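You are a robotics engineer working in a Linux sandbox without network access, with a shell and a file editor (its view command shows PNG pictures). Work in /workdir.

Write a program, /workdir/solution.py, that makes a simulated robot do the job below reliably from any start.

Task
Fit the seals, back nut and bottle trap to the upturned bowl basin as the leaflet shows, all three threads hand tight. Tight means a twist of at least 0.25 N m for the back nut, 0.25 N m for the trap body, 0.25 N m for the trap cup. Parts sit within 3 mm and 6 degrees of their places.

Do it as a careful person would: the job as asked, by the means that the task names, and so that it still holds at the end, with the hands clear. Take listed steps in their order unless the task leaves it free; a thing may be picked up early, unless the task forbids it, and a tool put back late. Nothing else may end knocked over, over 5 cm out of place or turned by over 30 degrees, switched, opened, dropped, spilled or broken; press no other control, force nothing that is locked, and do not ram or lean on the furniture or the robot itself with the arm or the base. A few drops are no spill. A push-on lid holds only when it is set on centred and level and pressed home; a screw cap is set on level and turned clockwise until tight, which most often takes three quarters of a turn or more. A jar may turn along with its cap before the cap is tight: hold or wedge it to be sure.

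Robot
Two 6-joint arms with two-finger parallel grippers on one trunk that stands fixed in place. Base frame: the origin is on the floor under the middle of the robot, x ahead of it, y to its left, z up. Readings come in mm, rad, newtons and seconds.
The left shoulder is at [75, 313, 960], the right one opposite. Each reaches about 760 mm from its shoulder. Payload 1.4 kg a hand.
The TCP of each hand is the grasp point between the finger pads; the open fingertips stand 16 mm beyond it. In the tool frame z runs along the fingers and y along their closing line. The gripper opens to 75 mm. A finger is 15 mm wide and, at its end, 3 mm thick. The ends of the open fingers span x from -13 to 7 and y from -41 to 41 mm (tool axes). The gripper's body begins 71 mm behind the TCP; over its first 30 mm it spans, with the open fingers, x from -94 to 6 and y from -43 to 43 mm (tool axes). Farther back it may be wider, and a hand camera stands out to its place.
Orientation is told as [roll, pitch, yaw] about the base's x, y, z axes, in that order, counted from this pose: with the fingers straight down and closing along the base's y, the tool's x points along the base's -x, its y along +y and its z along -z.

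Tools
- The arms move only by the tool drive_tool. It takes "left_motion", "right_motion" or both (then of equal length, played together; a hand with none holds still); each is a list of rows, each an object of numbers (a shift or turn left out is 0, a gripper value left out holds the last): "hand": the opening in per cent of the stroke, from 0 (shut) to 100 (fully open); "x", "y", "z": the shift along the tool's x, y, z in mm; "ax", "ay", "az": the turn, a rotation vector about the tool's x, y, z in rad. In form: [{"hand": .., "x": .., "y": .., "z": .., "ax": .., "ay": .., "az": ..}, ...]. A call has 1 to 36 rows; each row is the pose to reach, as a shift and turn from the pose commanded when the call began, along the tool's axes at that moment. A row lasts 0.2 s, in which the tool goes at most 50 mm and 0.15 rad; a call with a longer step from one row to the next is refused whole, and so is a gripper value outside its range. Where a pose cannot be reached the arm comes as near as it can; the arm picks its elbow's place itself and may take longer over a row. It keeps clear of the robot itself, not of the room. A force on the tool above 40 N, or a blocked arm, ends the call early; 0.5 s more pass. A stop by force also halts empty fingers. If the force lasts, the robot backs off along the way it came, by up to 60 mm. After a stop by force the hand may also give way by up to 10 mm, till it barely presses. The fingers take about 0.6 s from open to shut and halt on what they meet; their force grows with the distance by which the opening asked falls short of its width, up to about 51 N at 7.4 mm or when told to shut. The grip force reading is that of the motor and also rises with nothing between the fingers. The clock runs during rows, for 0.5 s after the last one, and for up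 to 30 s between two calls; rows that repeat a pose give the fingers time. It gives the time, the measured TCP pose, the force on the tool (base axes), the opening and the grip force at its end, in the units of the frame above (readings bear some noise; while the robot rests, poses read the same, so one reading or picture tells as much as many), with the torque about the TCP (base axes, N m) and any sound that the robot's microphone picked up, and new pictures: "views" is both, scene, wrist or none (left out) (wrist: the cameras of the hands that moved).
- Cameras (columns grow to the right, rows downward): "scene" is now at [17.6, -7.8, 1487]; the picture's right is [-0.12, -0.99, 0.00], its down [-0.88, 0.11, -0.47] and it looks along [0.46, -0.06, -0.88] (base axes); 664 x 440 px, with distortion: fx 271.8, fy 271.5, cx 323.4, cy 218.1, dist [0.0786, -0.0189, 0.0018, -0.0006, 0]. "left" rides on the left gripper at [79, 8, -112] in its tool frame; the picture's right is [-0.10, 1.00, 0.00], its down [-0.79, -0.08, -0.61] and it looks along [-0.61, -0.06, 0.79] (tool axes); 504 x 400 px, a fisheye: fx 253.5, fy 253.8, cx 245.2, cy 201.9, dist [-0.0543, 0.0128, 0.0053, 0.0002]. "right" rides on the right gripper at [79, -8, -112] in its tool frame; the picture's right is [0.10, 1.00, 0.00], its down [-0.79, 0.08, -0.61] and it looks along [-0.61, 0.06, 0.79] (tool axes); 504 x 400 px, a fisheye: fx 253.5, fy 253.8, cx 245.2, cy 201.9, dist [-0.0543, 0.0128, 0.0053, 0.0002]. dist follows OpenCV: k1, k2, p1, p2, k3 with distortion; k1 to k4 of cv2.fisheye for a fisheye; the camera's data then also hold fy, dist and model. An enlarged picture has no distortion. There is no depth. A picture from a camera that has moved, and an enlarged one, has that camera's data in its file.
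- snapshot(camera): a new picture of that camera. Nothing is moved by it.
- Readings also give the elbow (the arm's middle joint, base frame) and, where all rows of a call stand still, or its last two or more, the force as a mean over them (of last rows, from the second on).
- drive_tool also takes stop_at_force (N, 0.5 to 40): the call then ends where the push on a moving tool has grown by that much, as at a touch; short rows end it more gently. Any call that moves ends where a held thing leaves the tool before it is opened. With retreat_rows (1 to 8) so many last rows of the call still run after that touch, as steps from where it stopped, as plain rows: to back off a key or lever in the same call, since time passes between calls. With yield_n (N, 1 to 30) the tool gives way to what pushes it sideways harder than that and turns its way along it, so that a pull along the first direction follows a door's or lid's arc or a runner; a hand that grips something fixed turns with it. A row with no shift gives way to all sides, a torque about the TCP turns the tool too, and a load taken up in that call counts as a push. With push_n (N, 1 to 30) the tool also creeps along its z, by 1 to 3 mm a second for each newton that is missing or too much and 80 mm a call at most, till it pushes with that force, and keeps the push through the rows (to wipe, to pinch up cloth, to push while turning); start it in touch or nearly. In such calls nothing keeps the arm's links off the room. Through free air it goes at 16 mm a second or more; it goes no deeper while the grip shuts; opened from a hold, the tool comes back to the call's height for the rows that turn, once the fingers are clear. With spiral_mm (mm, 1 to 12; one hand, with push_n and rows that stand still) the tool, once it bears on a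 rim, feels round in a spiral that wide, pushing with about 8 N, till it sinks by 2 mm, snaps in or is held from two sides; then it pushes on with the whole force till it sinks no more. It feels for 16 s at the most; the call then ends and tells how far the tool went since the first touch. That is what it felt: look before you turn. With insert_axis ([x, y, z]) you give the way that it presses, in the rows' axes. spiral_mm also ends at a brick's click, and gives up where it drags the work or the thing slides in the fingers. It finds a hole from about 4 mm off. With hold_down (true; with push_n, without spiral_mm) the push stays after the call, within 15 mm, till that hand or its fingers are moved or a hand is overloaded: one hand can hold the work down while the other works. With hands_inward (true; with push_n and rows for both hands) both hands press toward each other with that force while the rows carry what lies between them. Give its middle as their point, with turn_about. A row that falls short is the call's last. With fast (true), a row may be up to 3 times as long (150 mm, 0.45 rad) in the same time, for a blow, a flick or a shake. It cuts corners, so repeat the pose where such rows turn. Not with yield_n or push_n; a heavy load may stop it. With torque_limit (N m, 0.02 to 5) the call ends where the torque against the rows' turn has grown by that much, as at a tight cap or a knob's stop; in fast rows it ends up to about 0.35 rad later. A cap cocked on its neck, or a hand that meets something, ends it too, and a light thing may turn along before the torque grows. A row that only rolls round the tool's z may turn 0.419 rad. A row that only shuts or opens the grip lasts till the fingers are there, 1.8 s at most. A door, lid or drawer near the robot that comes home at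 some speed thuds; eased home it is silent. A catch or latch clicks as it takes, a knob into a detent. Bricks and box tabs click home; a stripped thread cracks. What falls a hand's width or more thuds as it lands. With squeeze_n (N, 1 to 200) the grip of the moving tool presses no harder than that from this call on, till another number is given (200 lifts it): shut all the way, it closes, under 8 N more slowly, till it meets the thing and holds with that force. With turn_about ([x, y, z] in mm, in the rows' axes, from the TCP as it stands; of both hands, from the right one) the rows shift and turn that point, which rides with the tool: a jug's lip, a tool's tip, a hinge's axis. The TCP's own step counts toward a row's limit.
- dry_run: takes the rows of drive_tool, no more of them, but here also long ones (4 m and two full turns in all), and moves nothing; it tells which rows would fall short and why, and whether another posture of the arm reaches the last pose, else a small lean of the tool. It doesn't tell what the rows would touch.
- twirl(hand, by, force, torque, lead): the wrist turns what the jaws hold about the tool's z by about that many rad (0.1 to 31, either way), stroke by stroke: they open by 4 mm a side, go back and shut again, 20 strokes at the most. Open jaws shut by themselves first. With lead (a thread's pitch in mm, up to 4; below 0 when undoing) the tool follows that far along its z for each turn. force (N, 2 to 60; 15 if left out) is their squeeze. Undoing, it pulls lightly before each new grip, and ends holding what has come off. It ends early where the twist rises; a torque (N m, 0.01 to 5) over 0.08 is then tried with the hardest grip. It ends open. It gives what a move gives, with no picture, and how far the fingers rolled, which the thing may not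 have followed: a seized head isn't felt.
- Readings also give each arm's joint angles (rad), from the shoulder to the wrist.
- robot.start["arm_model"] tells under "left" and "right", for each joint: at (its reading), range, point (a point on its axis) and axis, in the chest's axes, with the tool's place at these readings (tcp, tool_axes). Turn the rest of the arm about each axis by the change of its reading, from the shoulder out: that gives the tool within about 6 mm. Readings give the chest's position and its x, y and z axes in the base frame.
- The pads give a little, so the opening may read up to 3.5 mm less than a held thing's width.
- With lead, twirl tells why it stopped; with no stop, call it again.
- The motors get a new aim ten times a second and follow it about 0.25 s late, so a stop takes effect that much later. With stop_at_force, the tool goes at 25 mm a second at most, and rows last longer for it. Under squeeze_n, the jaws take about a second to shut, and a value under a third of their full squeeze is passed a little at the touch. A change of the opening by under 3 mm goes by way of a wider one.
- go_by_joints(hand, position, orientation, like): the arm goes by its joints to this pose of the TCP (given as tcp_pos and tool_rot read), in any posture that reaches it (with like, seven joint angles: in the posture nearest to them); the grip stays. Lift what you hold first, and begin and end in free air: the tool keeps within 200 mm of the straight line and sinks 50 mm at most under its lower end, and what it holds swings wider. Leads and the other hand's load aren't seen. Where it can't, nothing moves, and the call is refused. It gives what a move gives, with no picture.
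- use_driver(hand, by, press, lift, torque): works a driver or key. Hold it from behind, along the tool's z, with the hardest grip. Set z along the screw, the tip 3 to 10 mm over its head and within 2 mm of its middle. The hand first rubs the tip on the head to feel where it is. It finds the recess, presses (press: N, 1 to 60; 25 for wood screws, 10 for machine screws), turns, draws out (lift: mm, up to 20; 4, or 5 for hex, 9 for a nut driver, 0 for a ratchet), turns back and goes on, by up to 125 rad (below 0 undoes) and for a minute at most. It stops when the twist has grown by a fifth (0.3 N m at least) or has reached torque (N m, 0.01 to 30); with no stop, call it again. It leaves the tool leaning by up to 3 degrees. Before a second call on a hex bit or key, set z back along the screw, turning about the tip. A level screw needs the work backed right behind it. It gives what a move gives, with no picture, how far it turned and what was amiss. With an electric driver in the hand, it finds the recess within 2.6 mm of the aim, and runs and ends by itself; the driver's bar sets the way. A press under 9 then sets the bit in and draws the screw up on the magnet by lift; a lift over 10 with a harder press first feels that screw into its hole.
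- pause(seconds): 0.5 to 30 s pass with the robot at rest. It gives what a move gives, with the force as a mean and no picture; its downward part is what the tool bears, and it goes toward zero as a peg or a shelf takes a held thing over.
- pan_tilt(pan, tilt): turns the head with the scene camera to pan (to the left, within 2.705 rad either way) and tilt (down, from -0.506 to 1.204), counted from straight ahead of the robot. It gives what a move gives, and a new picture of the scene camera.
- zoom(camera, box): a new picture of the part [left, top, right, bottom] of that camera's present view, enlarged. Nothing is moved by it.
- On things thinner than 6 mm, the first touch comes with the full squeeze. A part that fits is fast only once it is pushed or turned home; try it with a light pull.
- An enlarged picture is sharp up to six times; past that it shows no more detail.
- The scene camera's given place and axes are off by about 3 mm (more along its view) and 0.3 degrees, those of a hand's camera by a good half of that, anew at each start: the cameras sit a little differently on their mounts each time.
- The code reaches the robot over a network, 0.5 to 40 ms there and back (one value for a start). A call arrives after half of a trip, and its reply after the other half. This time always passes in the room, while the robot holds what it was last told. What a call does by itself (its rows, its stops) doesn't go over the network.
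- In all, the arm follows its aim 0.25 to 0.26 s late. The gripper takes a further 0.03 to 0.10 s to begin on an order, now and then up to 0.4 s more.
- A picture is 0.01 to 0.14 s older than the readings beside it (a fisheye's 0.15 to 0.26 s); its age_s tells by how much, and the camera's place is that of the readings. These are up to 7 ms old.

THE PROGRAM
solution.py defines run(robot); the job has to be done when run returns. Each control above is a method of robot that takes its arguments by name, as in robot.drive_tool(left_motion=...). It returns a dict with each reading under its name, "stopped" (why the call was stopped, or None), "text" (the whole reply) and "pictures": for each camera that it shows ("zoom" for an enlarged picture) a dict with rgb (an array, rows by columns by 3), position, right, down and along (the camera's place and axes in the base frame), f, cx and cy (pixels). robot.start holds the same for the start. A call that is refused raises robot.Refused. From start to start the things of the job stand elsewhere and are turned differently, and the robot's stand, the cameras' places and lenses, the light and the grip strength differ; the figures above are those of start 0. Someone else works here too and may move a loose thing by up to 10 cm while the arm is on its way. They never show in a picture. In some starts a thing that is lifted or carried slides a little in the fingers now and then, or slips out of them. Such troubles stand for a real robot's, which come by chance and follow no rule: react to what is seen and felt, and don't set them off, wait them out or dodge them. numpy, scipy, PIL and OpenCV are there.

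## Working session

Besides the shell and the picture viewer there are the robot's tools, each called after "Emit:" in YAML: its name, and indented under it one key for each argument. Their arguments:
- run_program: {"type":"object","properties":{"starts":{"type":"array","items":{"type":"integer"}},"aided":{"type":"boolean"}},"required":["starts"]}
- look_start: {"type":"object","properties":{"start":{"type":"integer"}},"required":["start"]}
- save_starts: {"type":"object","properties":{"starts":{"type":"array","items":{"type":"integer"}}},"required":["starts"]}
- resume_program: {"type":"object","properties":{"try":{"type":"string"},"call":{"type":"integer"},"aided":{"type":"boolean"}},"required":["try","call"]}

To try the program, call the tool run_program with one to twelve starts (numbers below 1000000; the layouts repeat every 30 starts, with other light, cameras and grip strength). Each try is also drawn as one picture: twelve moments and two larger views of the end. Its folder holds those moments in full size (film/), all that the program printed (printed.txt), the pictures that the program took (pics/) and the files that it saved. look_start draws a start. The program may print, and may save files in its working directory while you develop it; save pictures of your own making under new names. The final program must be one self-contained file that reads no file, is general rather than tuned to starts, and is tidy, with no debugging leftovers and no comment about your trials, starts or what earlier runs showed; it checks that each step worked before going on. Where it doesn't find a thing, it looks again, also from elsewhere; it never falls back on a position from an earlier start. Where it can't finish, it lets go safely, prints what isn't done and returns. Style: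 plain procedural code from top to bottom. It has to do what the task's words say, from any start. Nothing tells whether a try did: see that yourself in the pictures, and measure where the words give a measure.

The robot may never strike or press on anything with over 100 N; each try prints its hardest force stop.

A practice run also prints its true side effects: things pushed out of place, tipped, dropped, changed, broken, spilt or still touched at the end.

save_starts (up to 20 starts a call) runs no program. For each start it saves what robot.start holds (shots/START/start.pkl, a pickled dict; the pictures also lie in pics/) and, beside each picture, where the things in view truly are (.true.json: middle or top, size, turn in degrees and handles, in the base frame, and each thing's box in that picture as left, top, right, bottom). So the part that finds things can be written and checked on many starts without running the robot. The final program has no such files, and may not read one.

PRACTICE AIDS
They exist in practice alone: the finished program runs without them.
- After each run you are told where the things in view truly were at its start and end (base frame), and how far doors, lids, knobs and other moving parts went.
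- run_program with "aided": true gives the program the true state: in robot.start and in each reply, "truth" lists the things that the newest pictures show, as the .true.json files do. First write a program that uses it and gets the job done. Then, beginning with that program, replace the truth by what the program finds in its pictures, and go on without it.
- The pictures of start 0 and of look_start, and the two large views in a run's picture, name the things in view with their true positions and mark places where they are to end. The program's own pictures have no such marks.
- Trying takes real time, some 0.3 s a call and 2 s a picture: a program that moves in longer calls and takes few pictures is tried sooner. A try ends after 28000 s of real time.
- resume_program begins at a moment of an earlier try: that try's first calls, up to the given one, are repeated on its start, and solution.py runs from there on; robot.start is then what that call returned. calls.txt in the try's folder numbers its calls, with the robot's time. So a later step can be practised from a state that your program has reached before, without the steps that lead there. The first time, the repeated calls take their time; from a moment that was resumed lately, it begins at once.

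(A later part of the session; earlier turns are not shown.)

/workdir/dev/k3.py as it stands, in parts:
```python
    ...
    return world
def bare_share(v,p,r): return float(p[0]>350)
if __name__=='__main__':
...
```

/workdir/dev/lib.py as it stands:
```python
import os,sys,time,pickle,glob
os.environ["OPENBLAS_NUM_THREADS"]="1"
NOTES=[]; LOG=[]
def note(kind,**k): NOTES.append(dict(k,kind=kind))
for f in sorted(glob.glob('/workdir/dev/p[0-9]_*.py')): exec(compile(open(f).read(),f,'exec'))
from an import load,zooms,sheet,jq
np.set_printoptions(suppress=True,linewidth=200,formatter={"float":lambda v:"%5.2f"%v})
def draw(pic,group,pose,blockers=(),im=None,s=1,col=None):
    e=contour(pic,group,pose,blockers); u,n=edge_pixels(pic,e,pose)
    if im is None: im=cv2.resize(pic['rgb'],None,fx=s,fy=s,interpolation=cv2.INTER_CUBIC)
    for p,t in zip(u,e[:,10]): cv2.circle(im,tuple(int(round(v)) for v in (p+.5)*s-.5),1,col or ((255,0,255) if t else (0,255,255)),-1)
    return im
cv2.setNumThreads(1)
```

```bash
cd /workdir/dev && sed -i 's/^def bare_share(v,p,r): return float(p\[0\]>350)/import lib; lib.bare_share=lambda v,p,r: float(p[0]>350)/' k3.py; (python3 k3.py $(seq 2 14) > /tmp/a1 & python3 k3.py $(seq 16 29) > /tmp/a2; wait); cat /tmp/a1 /tmp/a2
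```

```text
 2 535,-200 |Rl30:1.0>r30 0.6 |r40 0.8 |r38 0.7 [r25,120] |r30 1.0 |r30 1.0 [r40,120] |r30 1.0 |r30 1.0 |r60 0.5 [r50,120] 32
 3 535,-100 |l40 0.6 |l42 0.8 |l40 0.5 [r45,120] |r40 0.8 |r30 1.0 [r35,90] |r30 0.9 |r30 0.8 |r30 0.8 [r40,90] 14
 4 535,-100 |l40 0.6 |l42 0.8 |l42 0.7 [r45,120] |l42 0.9 |r30 1.0 [r35,90] |r30 0.8 |r48 0.8 |r30 0.8 [r40,90] 13
 5 535,-100 |l40 0.6 |l42 0.7 |l45 0.9 [r45,120] |l42 0.7 |r30 1.0 [r35,90] |r30 0.9 |r35 0.9 |r30 0.8 [r40,90] 14
 6 585,-150 |Rl38:0.9>r30 0.6 |r42 0.8 |Rl30:1.0>r30 0.9 [r35,60] |r30 0.9 |r30 0.8 [r45,90] |r35 0.8 |r32 0.8 |r40 0.9 [r50,90] 33
 7 535, -50 |l35 0.6 |l35 0.8 |l35 0.8 [r55,120] |l35 0.8 |r30 1.0 [r45,90] |r35 1.0 |r40 1.0 |r35 0.9 [r50,90] 14
 8 585,-100 |Rl42:0.0>r30 0.6 |l50 0.7 |r48 0.6 [r35,60] |l50 0.7 |r35 1.0 [r55,90] |r40 1.0 |r50 0.8 |r40 0.9 [r55,90] 38
 9 535,-200 |r30 0.6 |r40 0.8 |Rl38:0.8>r30 0.9 [r25,120] |r30 0.9 |r30 1.0 [r40,120] |r30 1.0 |r30 1.0 |r30 1.0 [r50,120] 18
10 535,-150 |l48 0.6 |r30 0.8 |l50 0.6 [r30,120] |r30 1.0 |r30 1.0 [r45,120] |r30 0.9 |r30 1.0 |r32 0.8 [r35,90] 13
11 535,-200 |Rl30:1.0>r30 0.6 |r30 0.8 |Rl42:0.9>r32 0.8 [r25,120] |r30 0.9 |r30 1.0 [r40,120] |r30 1.0 |r30 1.0 |r30 1.0 [r50,120] 34
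12 535,-100 |r30 0.6 |l42 0.8 |r30 1.0 [r45,120] |l42 0.8 |r30 1.0 [r35,90] |r30 0.9 |r40 0.8 |r30 0.8 [r40,90] 15
13 585,   0 |l38 0.6 |l38 0.8 |Rl55:-0.0>l40 0.8 [l48,60] |l40 0.9 |r42 0.8 [r50,60] |r48 0.9 |l45 0.9 |r48 0.8 [r55,60] 30
14 585,-150 |Rl30:1.0>r30 0.6 |l55 0.3 |Rl48:0.5>r30 1.0 [r35,60] |r45 0.9 |r30 0.8 [r45,90] |r40 0.9 |r32 0.8 |r38 1.0 [r50,90] 31
16 535,-100 |l40 0.6 |l42 0.8 |Rl45:0.1>r30 0.7 [r45,120] |l42 0.9 |r30 1.0 [r35,90] |r30 0.9 |l48 0.8 |r30 0.8 [r40,90] 17
17 535, -50 |Rl52:0.0>l35 0.6 |l35 0.8 |l35 0.8 [r55,120] |l35 0.8 |r30 1.0 [r45,90] |r35 1.0 |r38 1.0 |r35 0.9 [r50,90] 39
18 535,   0 |l30 0.6 |l30 0.8 |l30 0.9 [l38,60] |l30 0.8 |l40 0.9 [l52,90] |l45 0.9 |l38 0.9 |r40 0.9 [r55,90] 15
19 535,-150 |l50 0.4 |l50 0.8 |r30 0.9 [r30,120] |r40 1.0 |r30 1.0 [r45,120] |r35 1.0 |r30 1.0 |r32 1.0 [r35,90] 13
20 535, -50 |l40 0.6 |l35 0.8 |l35 0.8 [r55,120] |l35 0.8 |r30 1.0 [r45,90] |r35 1.0 |r32 0.9 |r35 0.9 [r50,90] 14
21 535,-100 |l40 0.6 |l42 0.8 |r30 0.9 [r45,120] |l42 0.8 |r30 1.0 [r35,90] |r30 0.9 |r38 1.0 |r30 0.8 [r40,90] 14
22 535, -50 |l35 0.6 |l35 0.8 |l35 0.8 [r55,120] |l35 0.8 |r30 1.0 [r45,90] |r35 1.0 |r32 1.0 |r35 0.9 [r50,90] 14
23 535,-100 |l40 0.6 |l42 0.8 |l42 0.9 [r45,120] |r32 0.9 |r30 1.0 [r35,90] |r30 0.9 |r30 1.0 |r30 0.8 [r40,90] 14
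24 535,-100 |l40 0.6 |l42 0.8 |l42 0.8 [r45,120] |r42 0.9 |r30 1.0 [r35,90] |r40 0.9 |r30 1.0 |r30 0.8 [r40,90] 14
25 535,-200 |r30 0.6 |r35 0.8 |Rl45:0.9>r30 1.0 [r25,120] |r30 0.9 |r30 0.9 [r40,120] |r30 1.0 |r30 1.0 |r30 1.0 [r50,120] 15
26 535,-100 |l40 0.6 |l42 0.8 |r30 1.0 [r45,120] |r40 0.8 |r30 1.0 [r35,90] |r30 0.9 |r30 1.0 |r30 0.8 [r40,90] 15
27 535, -50 |l35 0.6 |l35 0.8 |l35 0.8 [r55,120] |l35 0.8 |r30 1.0 [r45,90] |r35 1.0 |r32 0.9 |r35 0.9 [r50,90] 14
28 585,   0 |l40 0.6 |l38 0.8 |l40 0.8 [l48,60] |l40 0.9 |r42 0.8 [r50,60] |r48 0.9 |l45 0.9 |r50 0.9 [r55,60] 11
29 520,  25 |l30 0.6 |FAILr58 -0.1 |r30 0.8 [l52,120] |r30 0.9 |r50 0.9 [r50,90] |r40 1.0 |r38 0.9 |r42 1.0 [r55,90] 25
```

```bash
cd /workdir/dev; ls -la; cat build.sh; cat rec.py; cat ex.py; cat p1_geom.py p2_shapes.py
```

```text
total 520
drwxr-xr-x 2 agent agent   4096 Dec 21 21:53 .
drwxr-xr-x 8 agent agent   4096 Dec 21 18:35 ..
-rw-r--r-- 1 agent agent   1084 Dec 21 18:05 an.py
-rw-r--r-- 1 agent agent   1539 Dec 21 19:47 b1.py
-rw-r--r-- 1 agent agent    612 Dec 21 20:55 b2.py
-rw-r--r-- 1 agent agent   2092 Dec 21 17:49 base0.py
-rw-r--r-- 1 agent agent   1342 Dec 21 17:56 base1.py
-rwxr-xr-x 1 agent agent    176 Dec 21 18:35 build.sh
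-rw-r--r-- 1 agent agent   7849 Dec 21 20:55 bundle.py
-rw-r--r-- 1 agent agent    816 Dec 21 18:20 cal1.py
-rw-r--r-- 1 agent agent   2361 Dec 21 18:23 cal2.py
-rw-r--r-- 1 agent agent   2818 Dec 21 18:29 cal3.py
-rw-r--r-- 1 agent agent 102321 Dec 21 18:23 cal_0.pkl
-rw-r--r-- 1 agent agent 102321 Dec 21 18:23 cal_18.pkl
-rw-r--r-- 1 agent agent   5091 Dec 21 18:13 dims.py
-rw-r--r-- 1 agent agent    747 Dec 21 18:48 e1.py
-rw-r--r-- 1 agent agent    996 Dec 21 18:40 e2.py
-rw-r--r-- 1 agent agent   1545 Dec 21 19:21 e3.py
-rw-r--r-- 1 agent agent    809 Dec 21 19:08 e4.py
-rw-r--r-- 1 agent agent   1209 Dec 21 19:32 e5.py
-rw-r--r-- 1 agent agent   1615 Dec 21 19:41 e6.py
-rw-r--r-- 1 agent agent   3538 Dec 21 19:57 e7.py
-rw-r--r-- 1 agent agent    674 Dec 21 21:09 e8.py
-rw-r--r-- 1 agent agent   1244 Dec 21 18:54 ex.py
-rw-r--r-- 1 agent agent    874 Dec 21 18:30 k1.py
-rw-r--r-- 1 agent agent    631 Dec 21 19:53 k2.py
-rw-r--r-- 1 agent agent   1783 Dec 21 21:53 k3.py
-rw-r--r-- 1 agent agent    660 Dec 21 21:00 k4.py
-rw-r--r-- 1 agent agent   1651 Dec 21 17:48 kin.py
-rw-r--r-- 1 agent agent    861 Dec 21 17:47 kin0.py
-rw-r--r-- 1 agent agent    745 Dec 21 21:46 lib.py
-rw-r--r-- 1 agent agent   4849 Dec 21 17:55 meas.py
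-rw-r--r-- 1 agent agent    797 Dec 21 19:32 mkstate.py
-rw-r--r-- 1 agent agent   6767 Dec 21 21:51 old7.txt
-rw-r--r-- 1 agent agent  10758 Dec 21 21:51 old8.txt
-rw-r--r-- 1 agent agent   2003 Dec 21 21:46 p1_geom.py
-rw-r--r-- 1 agent agent   6001 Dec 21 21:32 p2_shapes.py
-rw-r--r-- 1 agent agent  12846 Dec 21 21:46 p3_vision.py
-rw-r--r-- 1 agent agent   2707 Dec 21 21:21 p4_arm.py
-rw-r--r-- 1 agent agent   9605 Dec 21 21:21 p5_motion.py
-rw-r--r-- 1 agent agent   9267 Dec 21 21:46 p6_survey.py
-rw-r--r-- 1 agent agent   9192 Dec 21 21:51 p7_plan.py
-rw-r--r-- 1 agent agent  10758 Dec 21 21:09 p8_job.tmp
-rw-r--r-- 1 agent agent    220 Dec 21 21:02 q1.py
-rw-r--r-- 1 agent agent   1677 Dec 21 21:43 q2.py
-rw-r--r-- 1 agent agent    353 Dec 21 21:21 q3.py
-rw-r--r-- 1 agent agent    518 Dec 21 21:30 q4.py
-rw-r--r-- 1 agent agent    486 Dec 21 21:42 q5.py
-rw-r--r-- 1 agent agent   1191 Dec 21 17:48 reach.py
-rw-r--r-- 1 agent agent   1368 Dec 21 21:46 rec.py
-rw-r--r-- 1 agent agent    356 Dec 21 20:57 s1.py
-rw-r--r-- 1 agent agent   8637 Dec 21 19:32 st.py
-rw-r--r-- 1 agent agent    442 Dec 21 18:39 t1.py
-rw-r--r-- 1 agent agent    966 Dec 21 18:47 t2.py
-rw-r--r-- 1 agent agent    902 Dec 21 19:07 t3.py
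-rw-r--r-- 1 agent agent   1250 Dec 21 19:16 t4.py
-rw-r--r-- 1 agent agent    738 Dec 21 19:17 t5.py
-rw-r--r-- 1 agent agent    534 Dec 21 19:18 t6.py
-rw-r--r-- 1 agent agent   1678 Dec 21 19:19 t7.py
-rw-r--r-- 1 agent agent   1110 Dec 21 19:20 t8.py
-rw-r--r-- 1 agent agent   1508 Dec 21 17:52 vis0.py
-rw-r--r-- 1 agent agent   1237 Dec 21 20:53 vn.py
#!/bin/bash
# build.sh exp.py : parts + recorder + experiment
cd /workdir/dev; cat p[0-9]_*.py rec.py "$@" > ../solution.py; python3 -m py_compile ../solution.py && echo built
import pickle, time
np.set_printoptions(precision=2,suppress=True,linewidth=200)
LOG=[]; TRUTH={}; NOTES=[]
class Rec:
    def __init__(s,robot):
        s.r=robot; s.start=robot.start; s.Refused=robot.Refused; LOG.append(('start',{},robot.start,None)); s.see(robot.start)
    def see(s,r):
        for t in r.get('truth',[]): TRUTH[t['name']]=t
    def __getattr__(s,n):
        f=getattr(s.r,n)
        def g(**k):
            r=f(**k); s.see(r); LOG.append((n,k,r,dict(tag=TAG[0]))); return r
        return g
TAG=[None]
def note(kind,**k): NOTES.append(dict(k,kind=kind,call=len(LOG)-1))
def dump():
    pickle.dump(LOG,open('log.pkl','wb')); pickle.dump(NOTES,open('notes.pkl','wb'))
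def run(robot):
    robot=Rec(robot)
    try: main(robot)
    finally: dump()

LAGS=[]
_take=take_readings
def take_readings(arm,reply):
    _take(arm,reply); h=arm['hand']
    NOTES.append(dict(kind='lag',call=len(LOG)-1,hand=h,aim=arm['aim'],read=arm['read'],F=reply[h+'_force'],M=reply[h+'_ft_torque'],stopped=reply.get('stopped')))
cv2.setNumThreads(1)
import ctypes
    for _n in ('scipy_openblas_set_num_threads64_','scipy_openblas_set_num_threads','openblas_set_num_threads','openblas_set_num_threads64_'):
        try: getattr(ctypes.CDLL(_l),_n)(1)
        except Exception: pass
def truth_world(robot):
    T=TRUTH
    world={'basin':frame([*T['bowl basin']['centre'][:2],725]),'fitted':{},'loose':{},'fixtures':np.zeros((0,4))}
    for n in ORDER: world['loose'][n]=frame([*T[n]['centre'][:2],T[n]['foot_top_z'][0]],turn(z=T[n]['yaw']*DEG))
    world['ribs']=T['washer board']['yaw']*DEG
    return world
def start_up(robot):
    arms={h:new_arm(robot,h) for h in ('left','right')}
    for h,a in arms.items():
        anchor_aim(a)
        p,b=PARKED[h]; drive(a,line(a,tool_for(p,b,0),45))
    r=robot.pan_tilt(pan=-0.1,tilt=1.0)
    return arms,truth_world(robot)
def tr(n):
    t=TRUTH[n]; return n,t['centre'],t['yaw'],t['tilt'],t['foot_top_z']
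def state(arm,tag=''):
    r=arm['reply'];h=arm['hand']
    print('  ',tag,'lag',np.degrees(arm['aim']-arm['read']),'F',r[h+'_force'],'M',r[h+'_ft_torque'],'w',arm['opening'],r['stopped'])
def snap(arm,world,stack,height,tag):
    pic=hand_picture(arm,apply(stack,UP*height),65); note('snap',pic=pic,tag=tag,tool=tool_now(arm),hand=arm['hand'],opening=arm['opening'],stack=stack); return pic
def save_state(**k): note('state',data=pickle.dumps({n:({h:{kk:vv for kk,vv in a.items() if kk not in('robot',)} for h,a in v.items()} if n=='arms' else v) for n,v in k.items()}))
"""Fit the seals, back nut and bottle trap to the waste of an upturned basin.

Lengths are in mm and angles in rad. A pose is a 4x4 matrix; the origin of a part is the
middle of its underside as it is fitted, and its z runs up its axis.
"""
import math

import cv2
import numpy as np
from scipy.spatial.transform import Rotation

DEG = math.pi / 180
UP = np.array([0.0, 0.0, 1.0])


# ---------------------------------------------------------------- poses

def turn(x=0.0, y=0.0, z=0.0):
    return cv2.Rodrigues(np.array([x, y, z], float))[0]


def turn_vector(rotation):
    return cv2.Rodrigues(rotation)[0].ravel()


def frame(position=(0, 0, 0), rotation=np.eye(3)):
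    pose = np.eye(4)
    pose[:3, :3], pose[:3, 3] = rotation, position
    return pose


def inverse(pose):
    return frame(-pose[:3, :3].T @ pose[:3, 3], pose[:3, :3].T)


def apply(pose, points):
    return np.asarray(points, float) @ pose[:3, :3].T + pose[:3, 3]


def nudged(pose, step):
    """The pose shifted by step[:3] and turned about its own origin by step[3:], in base axes."""
    return frame(pose[:3, 3] + step[:3], turn(*step[3:]) @ pose[:3, :3])


def raised(pose, height):
    return frame((0, 0, height)) @ pose


def spun(pose, point, angle):
    """The pose turned about the vertical through a point."""
    return frame(point, turn(z=angle)) @ frame(-point) @ pose


def gap(start, end):
    """The step that nudges start to end."""
    return np.concatenate([end[:3, 3] - start[:3, 3], turn_vector(end[:3, :3] @ start[:3, :3].T)])


def length(vectors):
    return np.sqrt(np.einsum("...i,...i", vectors, vectors))


def unit(vectors):
    return vectors / (length(vectors)[..., None] + 1e-9)


def lean(pose):
    return math.acos(min(1.0, max(-1.0, pose[2, 2])))


def heading(pose):
    """The bearing of a pose about the vertical, taken from its y axis."""
    return math.atan2(-pose[0, 1], pose[1, 1])


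def wrapped(angle, period=2 * math.pi):
    return (angle + period / 2) % period - period / 2


# ---------------------------------------------------------------- shapes

# Mixes of log red, green and blue that are higher on a part than on whatever lies behind it.
TINTS = {"plain": (0, 0, 0), "black": (-0.3, -0.3, -0.3), "blue": (-1, 0, 1), "red": (1, -1, 0),
         "green": (-1, 1, 0), "brass": (0.5, 0.5, -1), "white": (0.6, -0.2, 0.3)}

# A finger from root to tip: tool z, tool x of its sloping back, thickness.
FINGER = np.array([(-62, -60, 27), (-10, -23, 7), (5, -13, 4.4), (16, -4, 2.6)], float)
# A finger's outline as the hand camera sees it: up its outer edge, over the tip, down its back.
FINGER_OUTLINE = np.array([(7, 12.9, -25), (7, 8.65, -15), (7, 7.05, -10), (7, 2.7, 14.3), (7, 2.3, 15), (7, 1.0, 15),
                           (-6.5, 0, 13), (-13.6, 0, 5), (-20.8, 0, -5), (-29.8, 0, -20)])


def lathe(tint, outline, flats=0.0):
    """A turned shape from its half section, listed anticlockwise.

    Each corner is (radius, height, weight of its circle, weight of the flank that follows);
    a circle of negative weight lies on a rounded face and shows only as an outline.
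    With flats, the outside is cut to a hexagon of that half width.
    """
    outline = np.array(outline, float)
    corners = outline[:, :2]
    runs = np.roll(corners, -1, 0) - corners
    normals = unit(runs[:, ::-1] * [1, -1])
    creases, flanks = [np.zeros((0, 13))], [np.zeros((0, 5))]
    for index, (r, z, circle, flank) in enumerate(outline):
        if circle:
            angles = np.linspace(0, 2 * math.pi, int(min(r, 45) * 3), endpoint=False)
            out = np.c_[np.cos(angles), np.sin(angles), 0 * angles]
            faces = [out * normal[0] + UP * normal[1] for normal in normals[[index - 1, index]]]
            creases.append(np.c_[out * r + UP * z, np.cross(UP, out), faces[0], faces[1], 0 * angles + circle])
        if flank:
            count = max(1, round(length(runs[index]) / 2))
            spots = corners[index] + runs[index] * (np.arange(count)[:, None] + 0.5) / count
            flanks.append(np.c_[spots, np.tile([*normals[index], flank], (count, 1))])
    height = corners[:, 1].max()
    for angle in np.arange(6 if flats else 0) * 60 * DEG:
        out, along = turn(z=angle)[:, 0], turn(z=angle)[:, 1]
        for share in np.linspace(-0.5, 0.5, 13):
            for z, face in ((0, -UP), (height, UP)):
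                creases.append([np.r_[(out + along * share) * flats + UP * z, along, out, face, 1]])
        for z in np.linspace(0, height, 7)[1:-1]:
            corner = (out + along * 0.566) * flats + UP * z
            creases.append([np.r_[corner, UP, out, turn(z=angle + 60 * DEG)[:, 0], 1]])
    section = np.zeros((int(height * 5) + 6, int(corners[:, 0].max() * 5) + 4), np.uint8)
    cv2.fillPoly(section, [np.round(corners * 5 + [0, 2]).astype(np.int32)], 1)
    section = cv2.erode(section, np.ones((5, 5), np.uint8)) > 0
    creases = np.vstack(creases)
    return {"tint": tint, "flats": flats, "height": height, "radius": corners[:, 0].max(), "section": section,
            "creases": np.split(creases[:, :12], 4, axis=1) + [creases[:, 12]], "flanks": np.vstack(flanks)}


def finger_pair(opening):
    """The outlines of both fingers as a shape that can be located."""
    creases = []
    for side in (-1, 1):
        corners = (FINGER_OUTLINE + [-0.7, opening / 2, 0.2]) * [1, side, 1]
        for index, (start, end) in enumerate(zip(corners, corners[1:])):
            faces = [1, 0, 0, 0, side * (index < 4), 0.3] if index < 5 else [0, -side, 0, -1, 0, 0.5]
            count = 0 if index == 5 else 12 if index == 4 else int(length(end - start))
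            creases += [np.r_[point, unit(end - start), faces, 1] for point in np.linspace(start, end, count)]
    creases = np.array(creases)
    return {"tint": "black", "flats": 0.0, "section": np.zeros((1, 1), bool), "flanks": np.zeros((0, 5)),
            "creases": np.split(creases[:, :12], 4, axis=1) + [creases[:, 12]]}


def ring(tint, inner, outer, height):
    return lathe(tint, [(inner, 0, 1, 0), (outer, 0, 1, 1), (outer, height, 1, 0), (inner, height, 1, 0)])


DOME = np.array([(118.0, 0.0), (114.9, 7.6), (112.9, 15.1), (111.1, 22.4), (108.7, 29.5), (104.9, 36.1),
                 (99.9, 42.0), (94.3, 47.2), (88.3, 51.8), (82.1, 55.8), (75.8, 59.2), (69.2, 61.9),
                 (62.6, 64.0), (56.0, 65.3), (49.3, 65.8), (42.6, 65.6)])
BOSS_TOP, TAIL_TOP = 74.0, 114.0
BASIN = [
    (lathe("white", [(0, 0, 0, 0)] + [(r, z, -1, 0.4) for r, z in DOME] + [(0, 64, 0, 0)]), frame()),
    (lathe("plain", [(0, 0, 0, 0), (45.0, 0, 0.5, 0), (43.15, 6.3, 0.5, 0), (0, 6.3, 0, 0)]), frame(UP * 67.7)),
    (lathe("brass", [(16.25, 0, 0, 0), (20.78, 0, 1, 1), (20.78, 37.9, 0.5, 0), (19.6, 40, 1, 0),
                     (17.2, 40, 0, 0), (16.25, 39, 1, 0)]), frame(UP * BOSS_TOP))]

SHAPES = {
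    "thick seal": lathe("black", [(21.3, 0.2, 1, 0), (28.5, 0.2, 1, 1), (28.5, 8.9, 0.5, 0), (22.3, 8.9, -1, 0),
                                  (21.3, 7.9, 0.5, 0)]),
    "slip washer": ring("blue", 22.05, 28.5, 4.0),
    "back nut": lathe("brass", [(21.55, 0, 1, 0), (29.4, 0, 0, 0), (29.4, 11.5, 0, 0), (21.55, 11.5, 1, 0)], 25.5),
    "stepped washer": lathe("red", [(12.05, 0, 1, 0), (14.9, 0, 1, 1), (14.9, 6.9, 0, 0), (20.5, 6.9, 1, 1),
                                    (20.5, 10.9, 1, 0), (12.05, 10.9, 1, 0)]),
    "trap body": lathe("plain", [(21, 0, 0, 0), (27.5, 0, 1, 1), (27.5, 48.9, 1, 0), (22.9, 49.4, 0, 1),
                                 (22.9, 64.5, -1, 0), (21.65, 65.7, 1, 0), (16.7, 65.7, 1, 0), (15.2, 64.2, 1, 0),
                                 (15.2, 20, 0, 0), (21, 20, 0, 0)]),
    "dip tube": ring("plain", 12.2, 14.5, 61.9),
    "cup seal": ring("green", 24.1, 27.5, 3.9),
    "trap cup": lathe("plain", [(24, 0, 0, 0), (28.7, 0, 1, 1), (28.5, 47.5, 0, 0), (28.3, 48.8, -1, 0),
                                (27.1, 51, -1, 0), (24.9, 52.3, -1, 0), (0, 52.5, 0, 0), (0, 50, 0, 0),
                                (24, 50, 0, 0)])}
```

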